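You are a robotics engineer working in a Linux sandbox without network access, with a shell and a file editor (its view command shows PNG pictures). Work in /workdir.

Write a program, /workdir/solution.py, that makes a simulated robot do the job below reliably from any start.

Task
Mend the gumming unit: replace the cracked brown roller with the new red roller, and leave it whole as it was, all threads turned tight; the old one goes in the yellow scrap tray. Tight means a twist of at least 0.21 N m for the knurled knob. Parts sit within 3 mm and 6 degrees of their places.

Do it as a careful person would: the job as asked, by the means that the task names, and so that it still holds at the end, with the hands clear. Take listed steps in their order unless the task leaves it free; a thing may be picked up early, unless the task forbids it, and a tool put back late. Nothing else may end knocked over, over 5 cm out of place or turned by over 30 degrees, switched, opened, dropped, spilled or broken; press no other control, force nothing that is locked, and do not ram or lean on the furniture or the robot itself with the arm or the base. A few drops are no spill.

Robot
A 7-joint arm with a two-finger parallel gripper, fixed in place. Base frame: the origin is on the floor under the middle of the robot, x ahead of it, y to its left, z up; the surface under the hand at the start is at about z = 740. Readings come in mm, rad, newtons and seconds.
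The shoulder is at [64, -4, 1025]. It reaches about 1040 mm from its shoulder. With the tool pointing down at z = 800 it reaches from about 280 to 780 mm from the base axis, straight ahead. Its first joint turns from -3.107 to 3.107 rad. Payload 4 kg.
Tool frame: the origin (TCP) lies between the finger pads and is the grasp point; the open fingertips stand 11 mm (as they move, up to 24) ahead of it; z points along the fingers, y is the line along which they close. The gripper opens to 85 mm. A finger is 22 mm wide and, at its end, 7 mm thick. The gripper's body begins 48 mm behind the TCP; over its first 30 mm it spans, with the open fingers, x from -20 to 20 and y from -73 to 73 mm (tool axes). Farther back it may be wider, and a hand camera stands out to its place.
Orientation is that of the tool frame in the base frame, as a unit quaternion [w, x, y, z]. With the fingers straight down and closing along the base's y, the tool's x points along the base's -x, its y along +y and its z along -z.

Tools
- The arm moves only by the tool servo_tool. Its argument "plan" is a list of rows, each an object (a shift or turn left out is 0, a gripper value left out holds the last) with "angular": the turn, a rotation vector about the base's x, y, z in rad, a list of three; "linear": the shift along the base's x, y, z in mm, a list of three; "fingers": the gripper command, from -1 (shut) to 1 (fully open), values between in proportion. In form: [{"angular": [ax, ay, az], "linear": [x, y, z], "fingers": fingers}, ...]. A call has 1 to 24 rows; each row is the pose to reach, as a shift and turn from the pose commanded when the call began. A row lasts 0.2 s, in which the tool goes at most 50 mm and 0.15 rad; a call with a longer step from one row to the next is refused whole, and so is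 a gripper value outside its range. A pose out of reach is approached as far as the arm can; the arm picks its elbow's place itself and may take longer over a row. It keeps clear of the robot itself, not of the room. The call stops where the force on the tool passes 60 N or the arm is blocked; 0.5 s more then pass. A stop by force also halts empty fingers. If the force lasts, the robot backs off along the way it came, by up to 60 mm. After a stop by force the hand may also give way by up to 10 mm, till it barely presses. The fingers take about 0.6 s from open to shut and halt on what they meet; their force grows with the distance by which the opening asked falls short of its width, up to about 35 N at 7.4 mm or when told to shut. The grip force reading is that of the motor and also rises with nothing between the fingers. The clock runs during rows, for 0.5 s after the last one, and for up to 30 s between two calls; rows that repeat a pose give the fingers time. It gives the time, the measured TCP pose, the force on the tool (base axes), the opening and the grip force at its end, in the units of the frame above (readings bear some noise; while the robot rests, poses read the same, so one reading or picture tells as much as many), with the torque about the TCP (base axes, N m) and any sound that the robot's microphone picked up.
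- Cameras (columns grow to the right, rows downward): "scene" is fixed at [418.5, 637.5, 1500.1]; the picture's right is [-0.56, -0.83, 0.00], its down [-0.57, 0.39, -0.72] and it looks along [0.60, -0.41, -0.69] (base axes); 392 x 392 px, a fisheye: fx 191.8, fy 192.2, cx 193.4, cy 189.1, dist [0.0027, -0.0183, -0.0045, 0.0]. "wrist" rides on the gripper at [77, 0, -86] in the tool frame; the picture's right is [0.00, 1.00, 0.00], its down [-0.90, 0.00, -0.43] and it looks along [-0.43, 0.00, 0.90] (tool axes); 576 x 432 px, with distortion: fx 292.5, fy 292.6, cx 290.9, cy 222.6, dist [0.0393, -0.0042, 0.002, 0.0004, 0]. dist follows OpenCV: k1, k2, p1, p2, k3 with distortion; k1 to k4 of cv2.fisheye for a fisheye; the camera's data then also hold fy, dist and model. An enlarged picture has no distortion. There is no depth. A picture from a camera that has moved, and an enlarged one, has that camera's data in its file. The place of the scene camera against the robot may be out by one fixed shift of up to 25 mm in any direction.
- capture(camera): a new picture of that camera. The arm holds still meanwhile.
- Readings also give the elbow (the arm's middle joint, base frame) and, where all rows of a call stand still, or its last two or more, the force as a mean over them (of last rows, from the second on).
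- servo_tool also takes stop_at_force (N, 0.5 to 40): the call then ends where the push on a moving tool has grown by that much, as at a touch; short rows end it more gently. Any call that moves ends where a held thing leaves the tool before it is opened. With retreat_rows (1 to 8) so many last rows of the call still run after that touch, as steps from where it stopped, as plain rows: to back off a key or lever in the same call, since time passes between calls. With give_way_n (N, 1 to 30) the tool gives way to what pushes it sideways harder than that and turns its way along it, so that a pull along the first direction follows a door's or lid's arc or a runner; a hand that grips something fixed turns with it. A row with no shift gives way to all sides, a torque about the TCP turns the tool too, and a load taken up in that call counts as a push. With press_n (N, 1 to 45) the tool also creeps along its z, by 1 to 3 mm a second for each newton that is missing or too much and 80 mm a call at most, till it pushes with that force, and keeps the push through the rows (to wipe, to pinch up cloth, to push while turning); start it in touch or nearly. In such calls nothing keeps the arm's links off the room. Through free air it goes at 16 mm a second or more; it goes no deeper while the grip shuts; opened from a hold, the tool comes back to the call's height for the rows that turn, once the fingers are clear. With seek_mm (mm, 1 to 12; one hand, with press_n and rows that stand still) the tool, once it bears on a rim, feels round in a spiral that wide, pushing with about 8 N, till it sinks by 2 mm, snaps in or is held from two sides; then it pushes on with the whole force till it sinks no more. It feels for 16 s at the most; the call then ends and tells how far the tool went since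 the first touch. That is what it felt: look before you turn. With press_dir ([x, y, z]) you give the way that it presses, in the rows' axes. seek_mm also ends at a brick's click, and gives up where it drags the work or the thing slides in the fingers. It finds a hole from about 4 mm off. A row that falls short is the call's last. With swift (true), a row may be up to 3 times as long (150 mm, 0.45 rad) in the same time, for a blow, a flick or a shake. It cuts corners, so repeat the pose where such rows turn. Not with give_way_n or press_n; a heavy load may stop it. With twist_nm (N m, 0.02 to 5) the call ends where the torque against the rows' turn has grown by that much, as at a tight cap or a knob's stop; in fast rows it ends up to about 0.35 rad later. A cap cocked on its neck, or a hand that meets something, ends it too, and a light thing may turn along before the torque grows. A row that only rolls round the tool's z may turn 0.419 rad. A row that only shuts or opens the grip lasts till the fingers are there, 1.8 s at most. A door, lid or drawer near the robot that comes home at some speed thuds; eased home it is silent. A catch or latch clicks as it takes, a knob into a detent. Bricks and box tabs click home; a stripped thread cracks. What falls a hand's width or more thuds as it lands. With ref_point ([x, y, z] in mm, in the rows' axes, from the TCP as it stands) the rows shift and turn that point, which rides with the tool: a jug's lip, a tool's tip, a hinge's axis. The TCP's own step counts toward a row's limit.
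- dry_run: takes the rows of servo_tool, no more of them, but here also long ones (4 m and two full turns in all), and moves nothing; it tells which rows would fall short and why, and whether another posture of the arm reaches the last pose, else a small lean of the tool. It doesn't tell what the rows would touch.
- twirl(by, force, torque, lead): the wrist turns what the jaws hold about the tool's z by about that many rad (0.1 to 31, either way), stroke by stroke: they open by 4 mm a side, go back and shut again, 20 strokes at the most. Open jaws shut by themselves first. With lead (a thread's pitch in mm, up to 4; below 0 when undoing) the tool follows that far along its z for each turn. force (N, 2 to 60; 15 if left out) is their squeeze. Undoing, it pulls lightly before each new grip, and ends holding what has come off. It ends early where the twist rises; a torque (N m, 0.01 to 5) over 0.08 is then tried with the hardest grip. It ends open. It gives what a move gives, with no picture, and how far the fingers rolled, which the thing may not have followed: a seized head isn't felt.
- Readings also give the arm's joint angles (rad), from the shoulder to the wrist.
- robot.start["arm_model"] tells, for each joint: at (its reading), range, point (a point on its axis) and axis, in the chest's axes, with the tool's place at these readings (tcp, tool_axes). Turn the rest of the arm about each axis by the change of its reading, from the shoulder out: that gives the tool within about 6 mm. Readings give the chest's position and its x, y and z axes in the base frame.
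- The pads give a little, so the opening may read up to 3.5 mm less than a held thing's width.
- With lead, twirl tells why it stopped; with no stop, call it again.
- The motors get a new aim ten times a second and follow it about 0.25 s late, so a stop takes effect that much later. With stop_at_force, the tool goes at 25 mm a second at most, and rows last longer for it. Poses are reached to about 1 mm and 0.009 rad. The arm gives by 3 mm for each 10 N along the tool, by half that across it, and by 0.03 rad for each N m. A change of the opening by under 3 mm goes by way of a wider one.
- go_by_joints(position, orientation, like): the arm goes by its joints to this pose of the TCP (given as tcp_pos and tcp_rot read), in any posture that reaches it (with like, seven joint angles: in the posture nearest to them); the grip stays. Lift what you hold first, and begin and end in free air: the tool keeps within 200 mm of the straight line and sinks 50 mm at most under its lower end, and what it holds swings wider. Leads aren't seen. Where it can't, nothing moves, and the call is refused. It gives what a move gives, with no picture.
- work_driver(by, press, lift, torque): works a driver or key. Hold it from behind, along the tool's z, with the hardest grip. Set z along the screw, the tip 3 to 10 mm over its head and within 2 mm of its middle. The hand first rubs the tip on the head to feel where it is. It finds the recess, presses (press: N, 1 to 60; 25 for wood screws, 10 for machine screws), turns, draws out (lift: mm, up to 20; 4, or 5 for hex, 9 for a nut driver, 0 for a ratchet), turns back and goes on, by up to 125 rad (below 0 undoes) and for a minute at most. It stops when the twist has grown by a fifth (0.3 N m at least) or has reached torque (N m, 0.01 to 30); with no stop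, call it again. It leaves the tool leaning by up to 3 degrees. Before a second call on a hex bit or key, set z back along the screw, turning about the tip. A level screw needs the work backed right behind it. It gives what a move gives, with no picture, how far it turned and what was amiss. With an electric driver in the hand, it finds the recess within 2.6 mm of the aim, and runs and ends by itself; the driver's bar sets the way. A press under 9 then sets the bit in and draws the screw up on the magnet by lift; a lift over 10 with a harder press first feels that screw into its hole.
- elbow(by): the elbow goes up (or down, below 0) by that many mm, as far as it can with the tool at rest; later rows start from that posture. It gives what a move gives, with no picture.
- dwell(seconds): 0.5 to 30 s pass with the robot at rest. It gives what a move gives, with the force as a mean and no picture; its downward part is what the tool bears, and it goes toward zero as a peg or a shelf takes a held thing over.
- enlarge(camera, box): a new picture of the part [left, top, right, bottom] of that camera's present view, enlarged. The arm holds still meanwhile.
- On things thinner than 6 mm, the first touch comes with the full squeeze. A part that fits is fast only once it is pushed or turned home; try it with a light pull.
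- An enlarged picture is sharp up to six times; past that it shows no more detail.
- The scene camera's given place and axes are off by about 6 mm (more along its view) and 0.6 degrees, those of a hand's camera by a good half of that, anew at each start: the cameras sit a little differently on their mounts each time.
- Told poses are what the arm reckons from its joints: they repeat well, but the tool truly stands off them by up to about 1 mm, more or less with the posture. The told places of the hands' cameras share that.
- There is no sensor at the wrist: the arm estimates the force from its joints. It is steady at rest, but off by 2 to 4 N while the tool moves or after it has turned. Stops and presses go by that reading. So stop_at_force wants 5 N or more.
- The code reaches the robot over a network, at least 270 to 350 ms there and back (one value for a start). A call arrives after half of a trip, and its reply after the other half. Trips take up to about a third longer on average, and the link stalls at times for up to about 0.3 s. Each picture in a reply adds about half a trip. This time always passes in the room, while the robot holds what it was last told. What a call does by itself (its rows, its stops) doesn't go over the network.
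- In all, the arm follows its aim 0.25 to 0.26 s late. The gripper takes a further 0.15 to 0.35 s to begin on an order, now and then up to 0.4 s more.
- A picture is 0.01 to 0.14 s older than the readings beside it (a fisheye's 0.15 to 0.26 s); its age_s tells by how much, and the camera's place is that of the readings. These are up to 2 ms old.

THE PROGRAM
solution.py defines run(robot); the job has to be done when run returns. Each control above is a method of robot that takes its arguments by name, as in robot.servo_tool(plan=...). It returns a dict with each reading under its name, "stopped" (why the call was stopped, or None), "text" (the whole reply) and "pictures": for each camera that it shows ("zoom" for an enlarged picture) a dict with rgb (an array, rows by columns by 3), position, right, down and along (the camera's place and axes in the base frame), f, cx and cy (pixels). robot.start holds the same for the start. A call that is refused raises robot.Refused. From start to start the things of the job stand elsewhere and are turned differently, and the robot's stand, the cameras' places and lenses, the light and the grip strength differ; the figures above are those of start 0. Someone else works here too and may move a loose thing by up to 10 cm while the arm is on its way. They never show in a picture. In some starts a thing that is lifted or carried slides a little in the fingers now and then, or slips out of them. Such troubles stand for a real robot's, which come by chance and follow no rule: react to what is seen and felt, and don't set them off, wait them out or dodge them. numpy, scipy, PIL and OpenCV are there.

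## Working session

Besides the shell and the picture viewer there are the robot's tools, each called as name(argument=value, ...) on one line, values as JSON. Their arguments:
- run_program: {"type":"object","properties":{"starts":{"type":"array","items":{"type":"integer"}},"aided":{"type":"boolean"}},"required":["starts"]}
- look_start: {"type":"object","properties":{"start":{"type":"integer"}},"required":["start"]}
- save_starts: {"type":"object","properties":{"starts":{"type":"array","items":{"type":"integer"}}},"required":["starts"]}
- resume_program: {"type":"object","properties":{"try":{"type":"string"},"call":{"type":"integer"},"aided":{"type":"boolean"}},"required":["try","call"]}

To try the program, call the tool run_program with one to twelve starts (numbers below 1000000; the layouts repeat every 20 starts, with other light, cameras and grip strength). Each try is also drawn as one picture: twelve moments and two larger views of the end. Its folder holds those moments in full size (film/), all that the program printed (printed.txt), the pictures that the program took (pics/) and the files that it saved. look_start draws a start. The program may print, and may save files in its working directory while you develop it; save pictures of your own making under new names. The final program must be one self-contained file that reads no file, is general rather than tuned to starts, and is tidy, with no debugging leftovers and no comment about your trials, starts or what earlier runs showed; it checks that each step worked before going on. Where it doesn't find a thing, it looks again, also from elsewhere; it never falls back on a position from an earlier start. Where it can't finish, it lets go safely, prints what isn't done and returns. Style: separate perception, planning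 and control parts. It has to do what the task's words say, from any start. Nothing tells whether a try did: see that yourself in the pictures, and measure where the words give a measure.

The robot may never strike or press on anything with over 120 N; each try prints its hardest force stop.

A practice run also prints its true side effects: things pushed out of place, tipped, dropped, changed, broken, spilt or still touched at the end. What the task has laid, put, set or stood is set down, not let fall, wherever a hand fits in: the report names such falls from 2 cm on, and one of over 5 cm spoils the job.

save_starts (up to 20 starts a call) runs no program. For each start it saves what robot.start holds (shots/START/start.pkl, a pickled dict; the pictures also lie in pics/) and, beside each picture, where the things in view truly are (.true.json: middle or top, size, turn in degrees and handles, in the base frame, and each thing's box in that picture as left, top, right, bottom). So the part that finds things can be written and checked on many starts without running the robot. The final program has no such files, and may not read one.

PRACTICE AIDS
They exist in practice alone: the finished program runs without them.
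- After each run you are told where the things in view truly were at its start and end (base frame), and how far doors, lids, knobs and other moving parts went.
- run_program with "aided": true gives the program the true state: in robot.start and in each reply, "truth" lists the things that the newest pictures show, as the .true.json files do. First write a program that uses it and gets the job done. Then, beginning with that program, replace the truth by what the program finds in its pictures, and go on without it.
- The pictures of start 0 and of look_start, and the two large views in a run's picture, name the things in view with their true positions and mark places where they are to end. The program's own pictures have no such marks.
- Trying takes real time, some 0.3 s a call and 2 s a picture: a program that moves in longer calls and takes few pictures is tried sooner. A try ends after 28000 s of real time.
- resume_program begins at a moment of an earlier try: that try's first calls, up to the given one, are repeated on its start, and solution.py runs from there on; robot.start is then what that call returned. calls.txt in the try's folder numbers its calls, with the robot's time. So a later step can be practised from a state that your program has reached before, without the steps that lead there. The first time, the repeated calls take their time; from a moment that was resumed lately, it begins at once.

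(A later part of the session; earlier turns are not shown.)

View /workdir/dev/o.png

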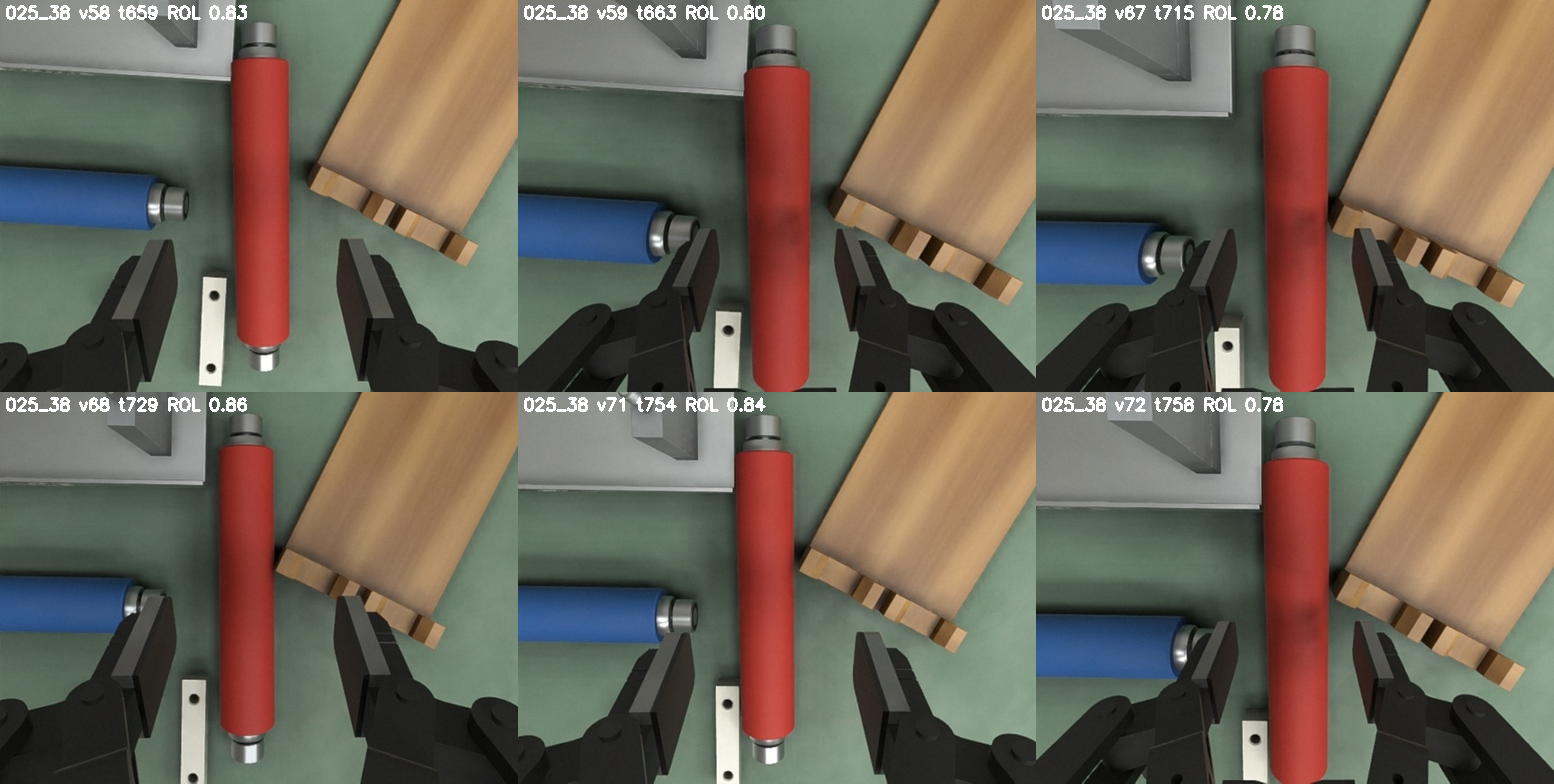

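```bash
cd /workdir && ls . src dev && cat build.sh && wc -l src/* && cat src/p0_head.py src/p1_geometry.py
```

```text
.:
__pycache__
build.sh
dev
pics
runs
shots
solution.py
src
start0
tab.py

dev:
base.py
c1.py
cams.pkl
e1.py
e10.py
e2.py
e3.py
e4.py
e5.py
e6.py
e7.py
e8.py
e9.py
lib.py
mos.py
o.png
o1.png
ov1.py
res.py
shapes.py
src_v1
src_v2
sv.py
t1.py
t10.py
t11.py
t12.py
t13.py
t14.py
t15.py
t16.py
t17.py
t18.py
t2.py
t3.py
t4.py
t5.py
t6.py
t7.py
t8.py
t9.py
tail.py
vlib.py

src:
p0_head.py
p1_geometry.py
p2_perception.py
p3_planning.py
p4_control.py
p5_job.py
#!/bin/sh
# ./build.sh            final file
# ./build.sh dev ['python settings']
cd /workdir; cat src/p[0-5]*.py > solution.py
if [ "$1" = dev ]; then cat dev/tail.py >> solution.py; echo "_DROP={}; _DROPROWS=40; _NOSCREW=False; _SEED=0; $2" >> solution.py; fi
python3 -m py_compile solution.py && wc -l solution.py
   17 src/p0_head.py
  409 src/p1_geometry.py
  393 src/p2_perception.py
  186 src/p3_planning.py
  315 src/p4_control.py
  403 src/p5_job.py
 1723 total
"""Mends the gumming unit: swaps the cracked brown roller for the red one and puts the unit together again.

The unit is a frame with two cheeks. The rollers lie one on the other in the cheeks' slots; on each cheek a keeper
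bar sits over a pin and a stud, and a knurled knob on the stud holds it down. Every part is located by fitting the
edges of its shape to pictures of the wrist camera, is set down by feel, and is looked at again afterwards.
"""

from contextlib import suppress
from dataclasses import dataclass, field
from functools import partial
from itertools import product

import cv2
import numpy as np
from scipy import ndimage
from scipy.spatial.transform import Rotation


# ======================================================================================
# Geometry: poses, solids and the shapes of the parts (mm, rad)
# ======================================================================================

UP = np.array([0.0, 0.0, 1.0])


def turn(vector):
    return Rotation.from_rotvec(vector).as_matrix()


def turn_vector(matrix):
    return Rotation.from_matrix(matrix).as_rotvec()


def wrap(angle):
    return (angle + np.pi) % (2 * np.pi) - np.pi


class Pose:
    """A rigid placement: p is the origin, the columns of R are the axes."""

    def __init__(self, p=(0, 0, 0), R=None):
        self.p = np.array(p, float)
        self.R = np.eye(3) if R is None else np.array(R, float)

    @classmethod
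    def level(cls, p, yaw=0.0):
        return cls(p, turn(UP * yaw))

    def __matmul__(self, other):
        return Pose(self(other.p), self.R @ other.R)

    def __call__(self, points):
        return np.asarray(points, float) @ self.R.T + self.p

    def local(self, points):
        return (np.asarray(points, float) - self.p) @ self.R

    def inverse(self):
        return Pose(-self.p @ self.R, self.R.T)

    def shifted(self, shift):
        return Pose(self.p + shift, self.R)

    def raised(self, height):
        return self.shifted(UP * height)

    def at_height(self, z):
        return self.raised(z - self.p[2])

    def nudged(self, step):
        """Shifted and turned along its own axes by (x, y, z, about x, about y, about z)."""
        return self @ Pose(step[:3], turn(step[3:]))

    def turned(self, yaw):
        return Pose(self.p, turn(UP * yaw) @ self.R)

    def levelled(self):
        return Pose.level(self.p, self.yaw)

    @property
    def tilt(self):
        return np.arccos(np.clip(self.R[2, 2], -1, 1))

    @property
    def yaw(self):
        return np.arctan2(-self.R[0, 1], self.R[1, 1])


class Box:
    """A block along the axes of its part."""

    def __init__(self, corner, opposite):
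        self.lo, self.hi = np.minimum(corner, opposite).astype(float), np.maximum(corner, opposite).astype(float)

    def distance(self, points):
        return np.linalg.norm(np.maximum(0, np.maximum(self.lo - points, points - self.hi)), axis=1)

    def edges(self, eye, step):
        """Points along the edges, each with the direction of its edge."""
        points, directions = [], []
        corners = np.array(np.meshgrid(*zip(self.lo, self.hi))).reshape(3, -1).T
        for axis, direction in enumerate(np.eye(3)):
            length = self.hi[axis] - self.lo[axis]
            count = int(length / step)
            for corner in corners:
                if corner[axis] == self.lo[axis] and count:
                    points.append(corner + np.outer((np.arange(count) + 0.5) * length / count, direction))
                    directions.append(np.tile(direction, (count, 1)))
        return np.vstack(points), np.vstack(directions)

    def hides(self, eye, points):
        rays = points - eye + 1e-9
        a, b = (self.lo + 0.1 - eye) / rays, (self.hi - 0.1 - eye) / rays
        return np.maximum(np.minimum(a, b).max(1), 0) < np.minimum(np.maximum(a, b).min(1), 1)


class Rod:
    """A cylinder along one axis of its part. One of no length is a ring drawn on a face."""

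    def __init__(self, axis, start, end, radius, centre=(0, 0, 0)):
        self.axis = np.eye(3)[axis]
        self.across = np.delete(np.eye(3), axis, 0)
        self.start, self.end = sorted((start, end))
        self.radius, self.centre = radius, np.array(centre, float)

    def distance(self, points):
        along = (points - self.centre) @ self.axis
        out = np.linalg.norm((points - self.centre) @ self.across.T, axis=1) - self.radius
        return np.hypot(np.maximum(out, 0), np.maximum(0, np.maximum(self.start - along, along - self.end)))

    def edges(self, eye, step):
        """Points along the rims and along the two sides as seen from the eye."""
        angles = np.linspace(0, 2 * np.pi, max(12, int(2 * np.pi * self.radius / step)), endpoint=False)
        spokes = np.c_[np.cos(angles), np.sin(angles)] @ self.across
        points = [self.centre + self.axis * at + self.radius * spokes for at in {self.start, self.end}]
        directions = [np.cross(self.axis, spokes)] * len(points)
        sight = self.across @ (eye - self.centre)
        count = int((self.end - self.start) / step)
        if count and np.hypot(*sight) > self.radius:
            along = self.start + (np.arange(count) + 0.5) * (self.end - self.start) / count
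            for side in (-1, 1):
                angle = np.arctan2(sight[1], sight[0]) + side * np.arccos(self.radius / np.hypot(*sight))
                spoke = np.array([np.cos(angle), np.sin(angle)]) @ self.across
                points.append(self.centre + self.radius * spoke + np.outer(along, self.axis))
                directions.append(np.tile(self.axis, (count, 1)))
        return np.vstack(points), np.vstack(directions)

    def hides(self, eye, points):
        if self.end - self.start < 0.3:
            return np.zeros(len(points), bool)
        origin, rays = eye - self.centre, points - eye + 1e-9
        ends = (np.array([[self.start + 0.1], [self.end - 0.1]]) - origin @ self.axis) / (rays @ self.axis)
        o, r = self.across @ origin, rays @ self.across.T
        a, b = (r * r).sum(1), r @ o
        half = np.sqrt(np.maximum(b * b - a * (o @ o - (self.radius - 0.1) ** 2), 0))
        return np.maximum(np.maximum(ends.min(0), (-b - half) / a), 0) < \
            np.minimum(np.minimum(ends.max(0), (-b + half) / a), 1)


@dataclass
class Body:
    """Solids at a pose."""
    solids: list
    pose: Pose

    def hides(self, eye, points):
        eye, points = self.pose.local(eye), self.pose.local(points)
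        return np.any([solid.hides(eye, points) for solid in self.solids], axis=0)

    def distance(self, points):
        points = self.pose.local(points)
        return np.min([solid.distance(points) for solid in self.solids], axis=0)

    def edges(self, eye, step):
        found = [solid.edges(self.pose.local(eye), step) for solid in self.solids]
        return self.pose(np.vstack([f[0] for f in found])), np.vstack([f[1] for f in found]) @ self.pose.R.T

    def wire(self):
        """Points that outline the body."""
        return self.edges(self.pose.p + 1000 * UP, 4.0)[0]


def placed(bodies, pose):
    return [Body(body.solids, pose @ body.pose) for body in bodies]


SIDES = (1, -1)
BENCH_Z = 740.0

# The frame's origin is on the bench under its middle: x runs from the studs to the pins, y along the rollers.
CHEEK_Y, CHEEK_TOP, KEEPER_TOP, STUD_X, STUD_TOP, PIN_TOP = 105.0, 86.0, 100.0, -27.0, 111.0, 96.0
FRAME = [Box((-57.2, -134.7, 0), (57.2, 134.7, 9))]
for side in SIDES:
    y = side * CHEEK_Y
    FRAME += [Box((side * 57.2, -134.7, 0), (side * 59.8, 134.7, 19.7)), Box((-11.8, y - 7, 9), (11.8, y + 7, 27)),
              Box((-40, y - 7, 9), (-11.8, y + 7, CHEEK_TOP)), Box((11.8, y - 7, 9), (40, y + 7, CHEEK_TOP))]
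    for x, top in ((STUD_X, STUD_TOP), (-STUD_X, PIN_TOP)):
        FRAME += [Rod(2, CHEEK_TOP, top - 1, 3, (x, y, 0)), Rod(2, top, top, 2, (x, y, 0))]

# Keeper, knob and tray have their origin in the middle of their underside, a roller in the middle of its axis.
KEEPER = [Box((-40, -7.85, 0), (40, 7.85, 14))] + \
    [Rod(2, z, z, r, (side * STUD_X, 0, 0)) for side in SIDES for z, r in ((0, 4.2), (0.8, 3.4), (13.2, 3.4), (14, 4.2))]
KNOB = [Rod(2, 0, 6, 8), Rod(2, 7, 17, 14)] + [Rod(2, z, z, r) for z, r in ((0, 4.3), (6, 13), (18, 13), (18, 4.3))]
THREAD_PITCH, THREAD_LENGTH = 1.0, 6.0
ROLLER_RADIUS, ROLLER_HALF = 18.0, 111.0
ROLLER = [Rod(0, -89, 89, ROLLER_RADIUS), Rod(0, -90, 90, 17)] + \
    [Rod(0, side * a, side * b, r) for side in SIDES for a, b, r in ((90, 95.9, 13), (99.5, ROLLER_HALF, 11.2))]
TRAY_FLOOR, TRAY_INSIDE = 4.0, (134, 47, 32)
TRAY = [Box((-125, side * 47, 0), (125, side * 50, 30)) for side in SIDES] + \
    [Box((side * 132, -40, 0), (side * 135, 40, 30)) for side in SIDES]

# The hand, in the tool's axes.
CAMERA_MOUNT = Pose((77, 0, -86), turn((0, -0.4445, 0)) @ turn((0, 0, np.pi / 2)))
WRIST_BACK = 309.5


def fingertip(opening):
    """How far the fingertips stand ahead of the TCP."""
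    return np.sqrt(57.5 ** 2 - (opening / 2 - 5.5) ** 2) - 33


def fingers(opening):
    gap, tip = opening / 2, fingertip(opening)
    blocks = ((11, 0, 7.5, 0, 38), (13.5, 4, 15, 15, 45), (14, 4, 25, 36, 60), (14, 10, 32, 44, 70))
    return [Box((-half, side * (gap + inner), tip - near), (half, side * (gap + outer), tip - far))
            for side in SIDES for half, inner, outer, near, far in blocks]


def hand(opening):
    return fingers(opening) + [Box((-20, -72, -85), (20, 72, -48)), Rod(2, -WRIST_BACK, -78, 45),
                               Box((45, -30, -115), (95, 30, -76))]


def stance(heading, pitch=0.0, roll=0.0):
    """Tool axes with the fingers down and the camera toward heading; pitch raises the camera."""
    return turn(UP * heading) @ turn((0, -pitch, 0)) @ turn((roll + np.pi, 0, 0))


def heading_of(R):
    return np.arctan2(R[1, 0], R[0, 0])


@dataclass(eq=False)
class Grasp:
    pose: Pose                      # of the tool, in the thing's axes
    width: float                    # between the pads
    opening: float                  # of the fingers as they pass the thing
    cost: float = 0.0               # how much worse it is than the best
    tilt: Pose = field(default_factory=Pose)    # the thing's axes as it will be set down, in its present ones
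    tips_to: "Kind" = None          # the way up that it then has, if that is another

    @property
    def after(self):
        """The tool's pose in the axes of the thing as it is set down."""
        return self.tilt.inverse() @ self.pose


@dataclass(eq=False)
class Kind:
    """A shape that lies one way up. Its axes are level when it rests on the bench."""
    solids: list
    lie: Pose = field(default_factory=Pose)     # of the solids in these axes
    rest: float = 0.0               # height of the origin over the surface that it lies on
    turns: tuple = (0, np.pi)       # turns about the vertical after which it looks the same
    doubt: tuple = ()               # how far off a pose from an earlier look may be, along and about its axes
    scope: tuple = ()               # how far off a first sighting may be
    trials: tuple = (0,)            # turns from a first sighting that are worth a try
    swing: float = 0.0              # how far it may have turned where it is not found in its place
    patch: tuple = ()               # limits of length and width of its patch of colour, seen from above
    entry: float = 0.0              # height of its origin in the frame at which it can first touch on the way in
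    grasps: tuple = ()              # for carrying it as it lies
    tips: tuple = ()                # for tipping it toward upright

    def at(self, pose):
        return Body(self.solids, pose @ self.lie)

    @property
    def plain_grasps(self):
        return [grasp for grasp in self.grasps if grasp.cost < 0.5]


def grasps_at(point, headings, width, low, leans=((0, 0),), shifts=(0,), spare=14, cost=0.0):
    """Grasps at a point, or shifted toward the heading, with the fingertips' lowest corner at the height low.

    A lean is a pitch and a roll; a rolled hand turns the thing along as it shuts. The first lean and shift are best.
    """
    grasps = []
    for heading, (pitch, roll), shift in product(headings, leans, shifts):
        pivot = Pose.level(point, heading).nudged((shift, 0, 0, 0, 0, 0))
        tilt = pivot.nudged((0, 0, 0, roll, 0, 0)) @ pivot.inverse()
        pose = tilt @ Pose(pivot.p, stance(heading, pitch))
        dip = max(np.abs(pose.R[2]) @ (11, gap / 2 + 7.5, fingertip(gap)) for gap in (width, width + spare))
        pose = pose.nudged((0, 0, (low + dip - pose.p[2]) / pose.R[2, 2], 0, 0, 0))
        extra = abs(shift - shifts[0]) / 15 + 20 * (pitch - leans[0][0]) ** 2 + 6 * abs(roll)
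        grasps.append(Grasp(pose, width, width + spare, cost + extra, tilt))
    return tuple(grasps)


def tipping_grasps(kind, tips_to, point, width, opening):
    """The hand leans toward the thing's x as it takes it, and the other way as it sets it down."""
    tilt = kind.lie @ tips_to.lie.inverse()
    poses = [Pose(point, stance(heading, share * tilt.tilt)).nudged((0, 0, 4.5 - fingertip(width), 0, 0, 0))
             for heading, share in ((np.pi, 0.61), (0, -0.39))]
    ways = [Pose().turned(yaw) for yaw in kind.turns]
    return tuple(Grasp(way @ pose, width, opening, 0.3 * rank, way @ tilt, tips_to)
                 for way in ways for rank, pose in enumerate(poses))


ALL_ROUND = tuple(np.arange(8) * np.pi / 4)
ALONG, ACROSS = (0, np.pi), (np.pi / 2, -np.pi / 2)
QUARTER_OVER = turn((0, np.pi / 2, 0))
PITCHES = ((0, 0), (0.35, 0), (-0.35, 0))
LEANS = PITCHES + ((0, 0.3), (0, -0.3))
ROLLER_LEANS = ((0.3, 0), (0.43, 0), (0, 0), (0.3, 0.2), (0.3, -0.2), (0.15, 0.35), (0.15, -0.35))

FRAME_KIND = Kind(FRAME, doubt=(5, 5, 1, 0, 0, 0.03), swing=0.6)
TRAY_KIND = Kind(TRAY, doubt=(3, 8, 1, 0, 0, 0.04), patch=((230, 330), (80, 140)))
ROLLER_KIND = Kind(ROLLER, rest=ROLLER_RADIUS, doubt=(8, 8, 4, 0, 0, 0.04), scope=(12, 8, 12, 0, 0.12, 0.04),
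                   patch=((110, 240), (22, 64)), entry=CHEEK_TOP + 14,
                   grasps=grasps_at((0, 0, 0), ALONG, 36, -14.4, ROLLER_LEANS, (4, 39, -31), spare=18))
END_GRASPS = grasps_at((0, 0, 0), ALONG, 36, -14.4, ROLLER_LEANS[:1], (40, -40, 60, -60, 78, -78, 88, -88), spare=18)
KEEPER_KIND = Kind(KEEPER, doubt=(5, 5, 0.7, 0, 0, 0.06), scope=(5, 5, 8, 0.1, 0.2, 0.08), swing=np.pi / 2,
                   entry=STUD_TOP, grasps=grasps_at((0, 0, 7), ALONG, 16, 7.5)
                   + grasps_at((0, 0, 7), ALONG, 16, 3, LEANS, (0, 25, -25), cost=1))
KEEPER_ON_SIDE = Kind(KEEPER, lie=Pose((-7, 0, 7.85), QUARTER_OVER @ turn(UP * np.pi / 2)), trials=(np.pi / 2,),
                      doubt=KEEPER_KIND.doubt, scope=(5, 5, 8, 0.2, 0.1, 0.08),
                      grasps=grasps_at((0, 0, 7), ACROSS, 14, 3.5, LEANS, (0, 25, -25)))
KNOB_KIND = Kind(KNOB, turns=ALL_ROUND, doubt=(5, 5, 0.7, 0, 0, 0), scope=(6, 6, 6, 0.05, 0.05, 0),
                 entry=STUD_TOP, grasps=grasps_at((0, 0, 12), ALL_ROUND, 28, 3.6, PITCHES))
KNOB_ON_SIDE = Kind(KNOB, lie=Pose((-12, 0, 13.6), QUARTER_OVER), turns=(0,), trials=np.arange(12) * np.pi / 6,
                    doubt=(5, 5, 0.7, 0, 0, 0.15), scope=(6, 6, 6, 0, 0.05, 0.25),
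                    grasps=grasps_at((0, 0, 13.6), ALONG, 28, 3.6, LEANS)
                    + grasps_at((-3, 0, 13.6), ACROSS, 18, 3.1, PITCHES))
KNOB_LEANING = Kind(KNOB, lie=Pose((-9, 0, 5.5), turn((0, 0.84, 0))), turns=(0,), trials=KNOB_ON_SIDE.trials,
                    doubt=KNOB_ON_SIDE.doubt, scope=KNOB_ON_SIDE.scope,
                    grasps=grasps_at((0, 0, 13.5), ALONG, 28, 3.6, LEANS))
KNOB_INVERTED = Kind(KNOB, lie=Pose((0, 0, 18), QUARTER_OVER @ QUARTER_OVER), turns=ALL_ROUND, doubt=KNOB_KIND.doubt,
                     scope=KNOB_KIND.scope, grasps=grasps_at((0, 0, 7), ALL_ROUND, 28, 2.6, PITCHES))
KEEPER_ON_SIDE.tips = tipping_grasps(KEEPER_ON_SIDE, KEEPER_KIND, (4.5, 0, 13), 80, 85)
KNOB_ON_SIDE.tips = tipping_grasps(KNOB_ON_SIDE, KNOB_KIND, (0.5, 0, 13.6), 28, 42)
KNOB_LEANING.tips = tipping_grasps(KNOB_LEANING, KNOB_KIND, (0.5, 0, 13.8), 28, 42)
KNOB_INVERTED.tips = tipping_grasps(KNOB_INVERTED, KNOB_ON_SIDE, (0, 0, 13.2), 28, 42)


class Thing:
    def __init__(self, name, kinds, colour=None, seat=None):
        self.name, self.colour = name, colour
        self.kinds = kinds          # the ways up that it can lie, the right one first
        self.kind = kinds[0]
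        self.seat = seat            # where it belongs in the frame
        self.place = seat           # where it is in the frame, while it is there
        self.pose = None            # where it was last known to be, while it is not
        self.spot = None            # the place on the bench that is kept free for it
        self.missed = []            # the grasps that have failed where it lies now

    @property
    def upright(self):
        return self.kind is self.kinds[0]


class Scene:
    """What is known of the things of the job."""

    def __init__(self):
        lower, upper = (Pose.level((0, 0, z), np.pi / 2) for z in (38, 74))
        self.frame, self.tray = Thing("frame", [FRAME_KIND]), Thing("scrap tray", [TRAY_KIND], "yellow")
        self.old = Thing("brown roller", [ROLLER_KIND], "brown", lower)
        self.new = Thing("red roller", [ROLLER_KIND], "red", lower)
        self.upper = Thing("blue roller", [ROLLER_KIND], "blue", upper)
        self.new.place = None
        self.keepers, self.knobs = [], []
        for name, y in (("left", CHEEK_Y), ("right", -CHEEK_Y)):
            self.keepers.append(Thing(f"{name} keeper", [KEEPER_KIND, KEEPER_ON_SIDE], "grey", Pose((0, y, CHEEK_TOP))))
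            self.knobs.append(Thing(f"{name} knob", [KNOB_KIND, KNOB_LEANING, KNOB_ON_SIDE, KNOB_INVERTED], "grey",
                                    Pose((STUD_X, y, KEEPER_TOP))))
        self.parts = [self.old, self.new, self.upper, *self.keepers, *self.knobs]
        self.bench = BENCH_Z
        self.held, self.grasp = None, None      # the part in the hand, and how it was taken
        self.grip = None                        # its pose in the tool's axes
        self.lost = None                        # a part that has fallen and has not been found yet

    def pose_of(self, thing):
        return self.frame.pose @ thing.place if thing.place and self.frame.pose else thing.pose

    def put(self, part, pose):
        """Notes where a part was found, in its seat or elsewhere."""
        places = (self.frame.pose.inverse() @ pose.turned(yaw) for yaw in part.kind.turns)
        place = min(places, key=lambda place: abs(wrap(place.yaw - part.seat.yaw)))
        off = part.seat.inverse() @ place
        seated = part.upright and np.hypot(*off.p[:2]) < 5 and -4 < off.p[2] < part.kind.entry - part.seat.p[2] + 2 \
            and (part.kind is KNOB_KIND or abs(off.yaw) < 0.1)
        part.pose, part.place = pose, place if seated else None
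        if seated and part.kind is KNOB_KIND:
            part.place = Pose(place.p)

    def in_tray(self, part):
        half = ROLLER_HALF if part.kind is ROLLER_KIND else 0
        ends = self.tray.pose.local(self.pose_of(part)([(-half, 0, 0), (half, 0, 0)]))
        return bool((np.abs(ends) < TRAY_INSIDE).all())

    def lies_free(self, part):
        """Whether the part lies on the bench, well clear of the unit and the tray."""
        if part is self.held or part.place or self.in_tray(part) or part.pose.p[2] > self.bench + part.kind.rest + 4:
            return False
        outline = part.kind.at(part.pose).wire()
        return all(thing.kind.at(thing.pose).distance(outline).min() > 20 for thing in (self.frame, self.tray))

    def has_slid(self):
        """Whether the held part sits much otherwise in the fingers than it was taken."""
        change = self.grip @ self.grasp.after
        return np.linalg.norm(change.p) > 5 or np.linalg.norm(turn_vector(change.R)) > 0.2

    def model(self, thing):
        """The thing's bodies in its own axes; the frame comes with the parts that are in it."""
        inside = [part for part in self.parts if part.place and thing is self.frame]
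        return [thing.kind.at(Pose())] + [part.kind.at(part.place) for part in inside]

    def others(self, thing):
        """The bodies that stand apart from the thing, as far as it is known where."""
        return [other.kind.at(self.pose_of(other)) for other in (self.frame, self.tray, *self.parts)
                if other not in (thing, self.held, self.lost) and self.pose_of(other)
                and not (other.place and thing is self.frame)]

    def screens(self, thing, view):
        """The bodies that can hide the thing."""
        return self.others(thing) + ([self.held.kind.at(view.tool @ self.grip)] if self.held else [])
```

```bash
cd /workdir && cat src/p2_perception.py
```

```text
# ======================================================================================
# Perception: coarse finding by colour, then fitting the parts' edges to the pictures
# ======================================================================================

PICTURE_SIZE = np.array([576, 432])

# Limits of hue (degrees) and the least saturation.
COLOURS = {"red": (-14, 14, 0.24), "brown": (10, 38, 0.24), "yellow": (36, 66, 0.5), "blue": (178, 236, 0.28)}
FAIR_SUPPORT, GOOD_SUPPORT = 0.48, 0.62
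ARM_SLACK = 1.0                                 # how far the tool may stand off its told pose, from view to view
PLAY = np.array([4, 1, 3, 0, 0.06, 0.01])       # how far a part may shift and tip in the fingers, in the tool's axes


def camera_pose(picture):
    u, _, vt = np.linalg.svd(np.array([picture["right"], picture["down"], picture["along"]]).T)
    return Pose(picture["position"], u @ vt)


def has_colour(rgb, colour):
    hue, saturation, value = np.moveaxis(cv2.cvtColor(rgb / 255, cv2.COLOR_RGB2HSV), 2, 0)
    if colour == "grey":
        return saturation * value < 0.23
    first, last, least = COLOURS[colour]
    return ((hue - first) % 360 < last - first) & (saturation > least) & (value > 0.12)


class View:
    """An undistorted wrist picture, with the poses of camera and tool and the fingers' opening."""

    def __init__(self, picture, camera, tool, opening):
        self.camera, self.tool, self.opening = camera, tool, opening
        self.focal, self.centre = picture["f"], np.array([picture["cx"], picture["cy"]])
        self.rgb = cv2.GaussianBlur(np.asarray(picture["rgb"], np.float32), (0, 0), 1.0)
        self.size = np.array(self.rgb.shape[1::-1])

    def project(self, points, camera=None):
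        local = (camera or self.camera).local(points)
        return self.centre + self.focal * local[..., :2] / np.maximum(local[..., 2:], 1.0)

    def level_point(self, z, below_axis=0.0):
        """Where the line of sight, or one that much lower in the picture, meets a level plane."""
        ray = self.camera.R @ (0, below_axis, 1)
        return self.camera.p + ray * (z - self.camera.p[2]) / ray[2]

    def along_sight(self, pose, z):
        """The pose, moved along its line of sight to that height."""
        ray = pose.p - self.camera.p
        return pose.shifted(ray * (z - pose.p[2]) / ray[2])

    def sample(self, pixels):
        x, y = np.moveaxis(pixels.astype(np.float32), -1, 0)
        return cv2.remap(self.rgb, x, y, cv2.INTER_LINEAR, borderMode=cv2.BORDER_REPLICATE)

    def shows(self, points, screens=()):
        """Which points are in the picture, and hidden neither by the fingers nor by the screens."""
        pixels = self.project(points)
        shown = ((pixels > 3) & (pixels < self.size - 4)).all(axis=1) & (self.camera.local(points)[:, 2] > 20)
        for body in [Body(fingers(self.opening), self.tool), *screens]:
            shown[shown] = ~body.hides(self.camera.p, points[shown])
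        return shown


class TopView:
    """A picture laid flat on a level plane, so that sizes can be read from it."""

    CELL, HALF = 2.0, 520.0

    def __init__(self, view, z, screens=()):
        self.origin, self.z = view.level_point(z)[:2] - self.HALF, z
        steps = np.arange(0, 2 * self.HALF, self.CELL)
        grid = np.dstack([*np.meshgrid(self.origin[0] + steps, self.origin[1] + steps), np.full((len(steps),) * 2, z)])
        self.rgb = view.sample(view.project(grid))
        coarse = grid[1::2, 1::2]
        shown = view.shows(coarse.reshape(-1, 3), screens).reshape(coarse.shape[:2])
        self.shown = ndimage.binary_erosion(np.kron(shown, np.ones((2, 2), bool)), iterations=2)

    def patches(self, colour, length, width):
        """Level poses (x along the long side) of the patches of a colour whose size is within the limits."""
        mask = has_colour(self.rgb, colour) & self.shown
        mask = ndimage.binary_opening(ndimage.binary_closing(mask, iterations=2), iterations=2)
        contours, _ = cv2.findContours(mask.astype(np.uint8), cv2.RETR_EXTERNAL, cv2.CHAIN_APPROX_NONE)
        found = []
        for contour in contours:
            middle, sides, angle = cv2.minAreaRect(contour)
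            long, short = (max(sides) + 1) * self.CELL, (min(sides) + 1) * self.CELL
            if length[0] <= long <= length[1] and width[0] <= short <= width[1]:
                yaw = np.radians(angle + (90 if sides[1] > sides[0] else 0))
                found.append(Pose.level([*(self.origin + np.array(middle) * self.CELL), self.z], yaw))
        return found

    def bare_bench(self):
        r, g, b = np.moveaxis(self.rgb, 2, 0)
        green = self.shown & (g > 1.04 * r) & (g > b)
        bench = np.median(self.rgb[green if green.sum() > 500 else self.shown], axis=0)
        relative = (self.rgb + 1) / (bench + 1)
        level = relative.mean(axis=2)
        bare = (np.abs(np.log(relative / level[..., None])).max(axis=2) < 0.065) & (level > 0.5) & (level < 1.7)
        glare = (g > 245) & (g > r - 3) & (bench[1] > 200)
        return ndimage.binary_closing(bare | glare) & self.shown

    def room_map(self):
        """A function that tells for points how far the bench round them is seen to be bare."""
        room = ndimage.distance_transform_edt(self.bare_bench()) * self.CELL

        def room_at(points):
            index = np.clip(np.round((points[..., :2] - self.origin) / self.CELL).astype(int), 0, len(room) - 1)
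            return room[index[..., 1], index[..., 0]]
        return room_at


class EdgeSamples:
    """The visible edge points of some bodies in one view, and the picture's edges near each of them."""

    STEP = 0.5

    def __init__(self, view, bodies, screens, limit=900):
        self.view = view
        eye = view.camera.p
        depth = np.clip(np.linalg.norm(bodies[0].pose.p - eye), 90, None)
        found = [body.edges(eye, np.clip(7 * depth / view.focal, 1.0, 2.9)) for body in bodies]
        points, directions = (np.vstack(column) for column in zip(*found))
        sight = (eye - points) / np.linalg.norm(eye - points, axis=1, keepdims=True)
        keep = np.flatnonzero(view.shows(points + 1.2 * sight, [*bodies, *screens]))
        keep = keep[np.linspace(0, len(keep) - 1, min(limit, len(keep))).astype(int)]
        self.points, self.pixels = points[keep], view.project(points[keep])
        along = view.project(self.points + 0.1 * directions[keep]) - self.pixels
        self.along = along / (np.linalg.norm(along, axis=1, keepdims=True) + 1e-9)
        self.normals = self.along[:, ::-1] * (-1, 1)
        self.scale = view.focal / np.median(view.camera.local(self.points)[:, 2]) if len(keep) else 1.0

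    def slopes(self, pivot):
        """Pixels across each edge per unit of the body's six freedoms and of the camera's six."""
        columns = []
        sizes = np.tile([0.1] * 3 + [1e-3] * 3, 2)
        for step in np.diag(sizes):
            moved = self.view.project(pivot.nudged(step[:6])(pivot.local(self.points)), self.view.camera.nudged(step[6:]))
            columns.append(((moved - self.pixels) * self.normals).sum(axis=1))
        return np.array(columns).T / sizes

    def peaks(self, reach):
        """Offsets across each edge within reach pixels, and how clear an edge the picture has there (0 to 1)."""
        offsets = np.arange(-np.ceil(reach) - 1, np.ceil(reach) + 1.1, self.STEP)
        across = self.pixels[:, None] + offsets[:, None] * self.normals[:, None]
        profile = np.mean([self.view.sample(across + slide * self.along[:, None]) for slide in (-2, 0, 2)], axis=0)
        slope = np.linalg.norm(profile[:, 2:] - profile[:, :-2], axis=2)
        before, here, after = slope[:, :-2], slope[:, 1:-1], slope[:, 2:]
        fine = 0.5 * self.STEP * (after - before) / np.maximum(2 * here - before - after, 1e-6)
        is_peak = (here > before) & (here >= after)
        return offsets[2:-2] + fine * is_peak, is_peak * np.clip((here - 2.5) / 6, 0, 1)

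    def nearest(self, reach):
        offsets, clarity = self.peaks(reach)
        merit = clarity * np.exp(-2 * (offsets / reach) ** 2)
        best = np.arange(len(merit)), merit.argmax(axis=1)
        return offsets[best], clarity[best]

    def support(self):
        """The share of the points that lie on an edge in the picture. Each direction counts alike, glare not at all."""
        if len(self.points) < 25:
            return 0.0
        offsets, clarity = self.nearest(3)
        on_edge = (clarity > 0.15) & (np.abs(offsets) < max(1.2, 0.3 * self.scale))
        telling = on_edge | (self.view.sample(self.pixels[None])[0].min(axis=1) < 245)
        weights = telling / np.maximum(((self.normals @ self.normals.T) ** 8).mean(axis=1), 0.15)
        return float(np.average(on_edge, weights=weights)) if telling.sum() >= 25 else 0.0


@dataclass
class Fit:
    pose: Pose
    support: float
    mount_shift: Pose


def fit_edges(views, model, guess, spread, screens=(), mount_spread=(0,) * 6):
    """The pose near the guess at which the model (bodies placed about that pose) matches the views best.

    spread tells how far off the guess may be, along and about its own axes; 0 holds a freedom fixed.
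    With mount_spread, the camera's place on the hand is corrected too.
    """
    # The unknowns, each in units of its spread: six of the body, six of the mount, and a shift for each view.
    spread = np.r_[spread, mount_spread, np.full(3 * len(views), ARM_SLACK * (len(views) > 1))]
    count, cameras = len(spread), [view.camera for view in views]
    mixes = [(np.eye(12, count) + np.eye(12, 3, -6) @ np.eye(3, count, 12 + 3 * i)) * spread for i in range(len(views))]

    def sample(x):
        pose, samples = guess.nudged((x * spread)[:6]), []
        for view, camera, mix in zip(views, cameras, mixes):
            view.camera = camera.nudged((mix @ x)[6:])
            edges = EdgeSamples(view, placed(model, pose), screens)
            if len(edges.points) >= 25:
                samples.append((edges, edges.slopes(pose) @ mix))
        return samples

    def best_trials(samples, width):
        trials = np.random.default_rng(0).uniform(-1, 1, (1500, 12)) @ np.eye(12, count) * (spread > 0)
        trials[0], trials[1:300] = 0, trials[1:300] / 3
        score = np.zeros(len(trials))
        for edges, slopes in samples:
            _, clarity = edges.peaks(1.5 * width * edges.scale + 2)
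            blur = max(1.0, width * edges.scale / 8) / edges.STEP
            near = np.minimum(ndimage.gaussian_filter1d(clarity, blur, axis=1) * blur * 2.5, 1)
            index = np.round(trials @ slopes.T / edges.STEP).astype(int) + near.shape[1] // 2
            score += near[np.arange(len(near)), np.clip(index, 0, near.shape[1] - 1)].mean(axis=1)
        chosen = []
        for trial in trials[np.argsort(-score)[:60]]:
            if all(np.abs(trial - other).max() > 0.5 for other in chosen):
                chosen.append(trial)
        return chosen[:3]

    def improve(x, samples, reach):
        rows = []
        for edges, slopes in samples:
            pixels = max(2.0, reach * edges.scale)
            offsets, clarity = edges.nearest(pixels)
            noise = (0.4 + 0.1 * edges.scale) * np.sqrt(max(1, len(offsets) / 100))
            rows.append(np.c_[slopes, offsets, clarity / noise ** 2, np.full(len(offsets), pixels / 3)])
        rows = np.vstack(rows)
        slopes, (offsets, weight, tolerance) = rows[:, :count], rows[:, count:].T
        step = np.zeros(count)
        for _ in range(6):
            weighted = slopes.T * (weight / (1 + ((offsets - slopes @ step) / tolerance) ** 2))
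            step = np.linalg.solve(weighted @ slopes + np.eye(count), weighted @ offsets - x)
        return x + step

    def refine(x, width):
        for reach in np.geomspace(max(width / 2.5, 0.8), 0.6, 5):
            samples = sample(x)
            x = improve(x, samples, reach) if samples else x
        support = sum(edges.support() for edges, _ in sample(x)) / len(views)
        return Fit(guess.nudged((x * spread)[:6]), support, Pose().nudged((x * spread)[6:12]))

    best, first = Fit(guess, 0.0, Pose()), sample(np.zeros(count))
    if first:
        width = max(np.percentile(np.linalg.norm(slopes, axis=1), 80) / edges.scale for edges, slopes in first)
        best = max((refine(trial, width) for trial in best_trials(first, width)), key=lambda fit: fit.support)
    for view, camera in zip(views, cameras):
        view.camera = camera
    return best


def scan_edges(view, model, guess, reach, swing, step=3.5):
    """The level poses, within reach and swing of the guess, at which most of the model's edges meet an edge."""
    angles = np.arange(8) * np.pi / 8
    dx, dy = (cv2.Sobel(view.rgb, cv2.CV_32F, *order) / 8 for order in ((1, 0), (0, 1)))
    slopes = np.array([np.linalg.norm(dx * np.cos(angle) + dy * np.sin(angle), axis=2) for angle in angles])
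    cell = int(step * view.focal / np.linalg.norm(guess.p - view.camera.p)) | 1
    clarity = ndimage.maximum_filter(np.clip((slopes - np.roll(slopes, 4, axis=0) - 2) / 8, 0, 1), (1, cell, cell))
    clarity = clarity - 0.7 * ndimage.uniform_filter(clarity, (1, 6 * cell, 6 * cell))
    steps = np.arange(-reach, reach, step)
    shifts = np.dstack([*np.meshgrid(steps, steps), np.zeros((len(steps),) * 2)])
    extent = np.linalg.norm(model[0].wire()[:, :2], axis=1).max()
    yaws = np.linspace(-swing, swing, 1 + int(2 * swing * extent / step))
    scores = np.zeros((len(yaws), len(steps), len(steps)))
    for score, yaw in zip(scores, yaws):
        edges = EdgeSamples(view, placed(model, guess.turned(yaw)), (), limit=140)
        if len(edges.points) >= 25:
            bins = np.round(np.arctan2(edges.normals[:, 1], edges.normals[:, 0]) * 8 / np.pi).astype(int) % 8
            pixels = np.round(view.project(edges.points + shifts[:, :, None])).astype(int)
            inside = ((pixels >= 0) & (pixels < view.size)).all(axis=-1)
            score[:] = (clarity[bins, pixels[..., 1] * inside, pixels[..., 0] * inside] * inside).mean(axis=-1)
    best = scores.max(axis=0)
    tops = np.argwhere((best == ndimage.maximum_filter(best, 5)) & (best > 0.1))
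    tops = sorted(map(tuple, tops), key=lambda top: -best[top])[:12]
    return [guess.turned(yaws[scores[:, row, column].argmax()]).shifted(shifts[row, column]) for row, column in tops]


def colour_share(view, body, colour, screens):
    """How much of the middle of the body's picture has that colour."""
    wire = body.wire()
    points = wire.mean(axis=0) + 0.65 * (wire - wire.mean(axis=0))
    points = points[view.shows(points, screens)]
    return has_colour(view.sample(view.project(points)[None]), colour).mean() if len(points) else 0.0


def measure(views, scene, thing, guess, spread, kind=None, least=FAIR_SUPPORT):
    """The fit of a thing near the guess, or None where the pictures do not bear it out."""
    model, screens = [kind.at(Pose())] if kind else scene.model(thing), scene.screens(thing, views[0])
    fit = fit_edges(views, model, guess, spread, screens)
    body = placed(model, fit.pose)[0]
    coloured = thing not in scene.parts or max(colour_share(view, body, thing.colour, screens) for view in views) > 0.4
    return fit if fit.support >= least and coloured else None


def measure_grip(view, scene):
    """The held part's pose in the tool's axes, or None where the picture does not tell."""
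    for play in (PLAY, 3.5 * PLAY * (1, 0.3, 1, 0, 1, 1)):
        fit = fit_edges([view], [scene.held.kind.at(scene.grip)], view.tool, play)
        if fit.support >= 0.7:
            return view.tool.inverse() @ fit.pose @ scene.grip
    return None


def spot_unit(view, scene):
    """The pose of the whole unit, by its blue roller and by the side that its knobs are on; a list of one or none."""
    def knob_support(frame):
        knobs = [knob.kind.at(frame @ knob.seat) for knob in scene.knobs]
        return EdgeSamples(view, knobs, placed(scene.model(scene.frame), frame)).support()

    seat = scene.upper.seat
    patches = TopView(view, scene.bench + seat.p[2]).patches(scene.upper.colour, *ROLLER_KIND.patch)
    guesses = [patch.turned(yaw) @ seat.inverse() for patch in patches for yaw in ALONG]
    fits = [measure([view], scene, scene.frame, guess, (14, 14, 5, 0, 0, 0.06)) for guess in guesses]
    return sorted((fit.pose for fit in fits if fit), key=knob_support)[-1:]


def roller_patches(view, scene, roller):
    return TopView(view, scene.bench + 40).patches(roller.colour, *ROLLER_KIND.patch)


def first_guesses(view, scene, thing):
    """Rough poses of a thing in a wide view, each with how far off it may be."""
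    kind, guesses = thing.kinds[0], []
    if kind is TRAY_KIND:
        for patch in TopView(view, scene.bench + 22).patches(thing.colour, *kind.patch):
            guesses.append((patch.at_height(scene.bench), (14, 14, 3, 0, 0, 0.05)))
    elif kind is ROLLER_KIND:
        for patch in roller_patches(view, scene, thing):
            guesses += [(view.along_sight(patch, scene.bench + z), (20, 12, 10, 0, 0, 0.06)) for z in (22, 48, 76, 106)]
        if thing is scene.old:
            guesses += [(scene.tray.pose @ Pose((0, y, TRAY_FLOOR + kind.rest)), (20, 14, 3, 0, 0, 0.1)) for y in (-22, 0, 22)]
    else:
        middle = Pose.level(view.level_point(scene.bench, -0.15), thing.pose.yaw)
        model = scene.model(thing) if thing is scene.frame else [kind.at(Pose())]
        twins = [scene.pose_of(part).p for part in scene.parts if part.kinds == thing.kinds and part is not thing]
        for pose in scan_edges(view, model, middle, 180, kind.swing):
            if all(np.linalg.norm(pose.p - twin) > 12 for twin in twins):
                guesses.append((pose, (4, 4, 2, 0, 0, 0.06 * (kind.swing > 0))))
    if thing.seat and kind is not ROLLER_KIND:
        for height in np.arange(0, kind.entry - thing.seat.p[2] + 4, 7):
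            guesses.append(((scene.frame.pose @ thing.seat).raised(height), (2, 2, 4, 0, 0.1, 0)))
    return guesses


def sightings(view, scene, thing):
    """The poses at which a wide view seems to show a thing, the likeliest first."""
    if thing is scene.frame:
        unmoved = thing.pose and measure([view], scene, thing, thing.pose, thing.kind.doubt, least=0.72)
        if unmoved or not thing.pose:
            return [unmoved.pose] if unmoved else spot_unit(view, scene)
    kind, screens = thing.kinds[0], scene.screens(thing, view)
    guesses = [(pose, spread) for pose, spread in first_guesses(view, scene, thing)
               if view.shows(kind.at(pose).wire(), screens).mean() > 0.5]
    fits = [measure([view], scene, thing, *guess, None if thing is scene.frame else kind) for guess in guesses]
    likely = [fit.pose for fit in sorted((fit for fit in fits if fit), key=lambda fit: -fit.support)]
    if kind is ROLLER_KIND:
        likely += roller_patches(view, scene, thing)
    poses = []
    for pose in likely:
        if all(np.linalg.norm((pose.p - other.p)[:2]) > (45 if kind is ROLLER_KIND else 20) for other in poses):
            reversed_ = thing.pose and abs(wrap(pose.yaw - thing.pose.yaw)) > np.pi / 2
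            poses.append(pose.turned(np.pi) if reversed_ else pose)
    return poses


def fit_colour(views, colour, guess):
    """The rough pose, at any slant, at which a roller near the guess covers its colour best in all the views."""
    masks = [cv2.GaussianBlur(np.float32(has_colour(view.rgb, colour)), (0, 0), 3) for view in views]
    inner = [(x, y) for x in range(-80, 81, 20) for y in (-13, 0, 13)]
    outer = [(x, y) for x in range(-80, 81, 20) for y in (-24, 24)] + [(x, y) for x in (-106, 106) for y in (-9, 0, 9)]
    along, across = np.array(inner + outer).T[..., None, None]
    signs = np.r_[np.ones(len(inner)), -np.ones(len(outer))]
    random = np.random.default_rng(0)
    mean, spread = np.r_[guess.p, guess.yaw, 0], np.diag([25, 25, 35, 0.25, 0.45]) ** 2
    for _ in range(9):
        trials = random.multivariate_normal(mean, spread, 2500)
        middle, (yaw, slant) = trials[:, :3], trials[:, 3:].T
        axis = np.c_[np.cos(yaw) * np.cos(slant), np.sin(yaw) * np.cos(slant), -np.sin(slant)]
        score = 0
        for view, mask in zip(views, masks):
            side = np.cross(axis, middle - view.camera.p)
            pixels = view.project(middle + along * axis + across * side / np.linalg.norm(side, axis=1, keepdims=True))
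            score = score + signs @ cv2.remap(mask, *np.float32(np.moveaxis(pixels, -1, 0)), cv2.INTER_LINEAR)
        best = trials[np.argsort(-score)[:80]]
        mean, spread = best.mean(axis=0), 1.5 * np.cov(best.T)
    return Pose(mean[:3], turn(UP * mean[3]) @ turn((0, mean[4], 0)))


def identify(views, scene, part, sighting):
    """Which way up a sighted part lies and its pose, from views of two sides; None if it is not that part."""
    found = []
    for kind in part.kinds:
        floor = scene.bench + kind.rest
        guesses = [sighting.levelled().turned(yaw).at_height(max(sighting.p[2], floor + 3)) for yaw in kind.trials]
        if kind is ROLLER_KIND:
            guesses.append(fit_colour(views, part.colour, sighting))
        for guess in guesses:
            fit = measure(views, scene, part, guess, kind.scope, kind, GOOD_SUPPORT)
            if fit and fit.pose.p[2] > floor - 4.5:
                pose = fit.pose if fit.pose.tilt > 0.05 else fit.pose.levelled()
                found.append((fit.support, kind, pose if pose.p[2] > floor + 3 else pose.at_height(floor)))
    return max(found, key=lambda entry: entry[0])[1:] if found else None
```

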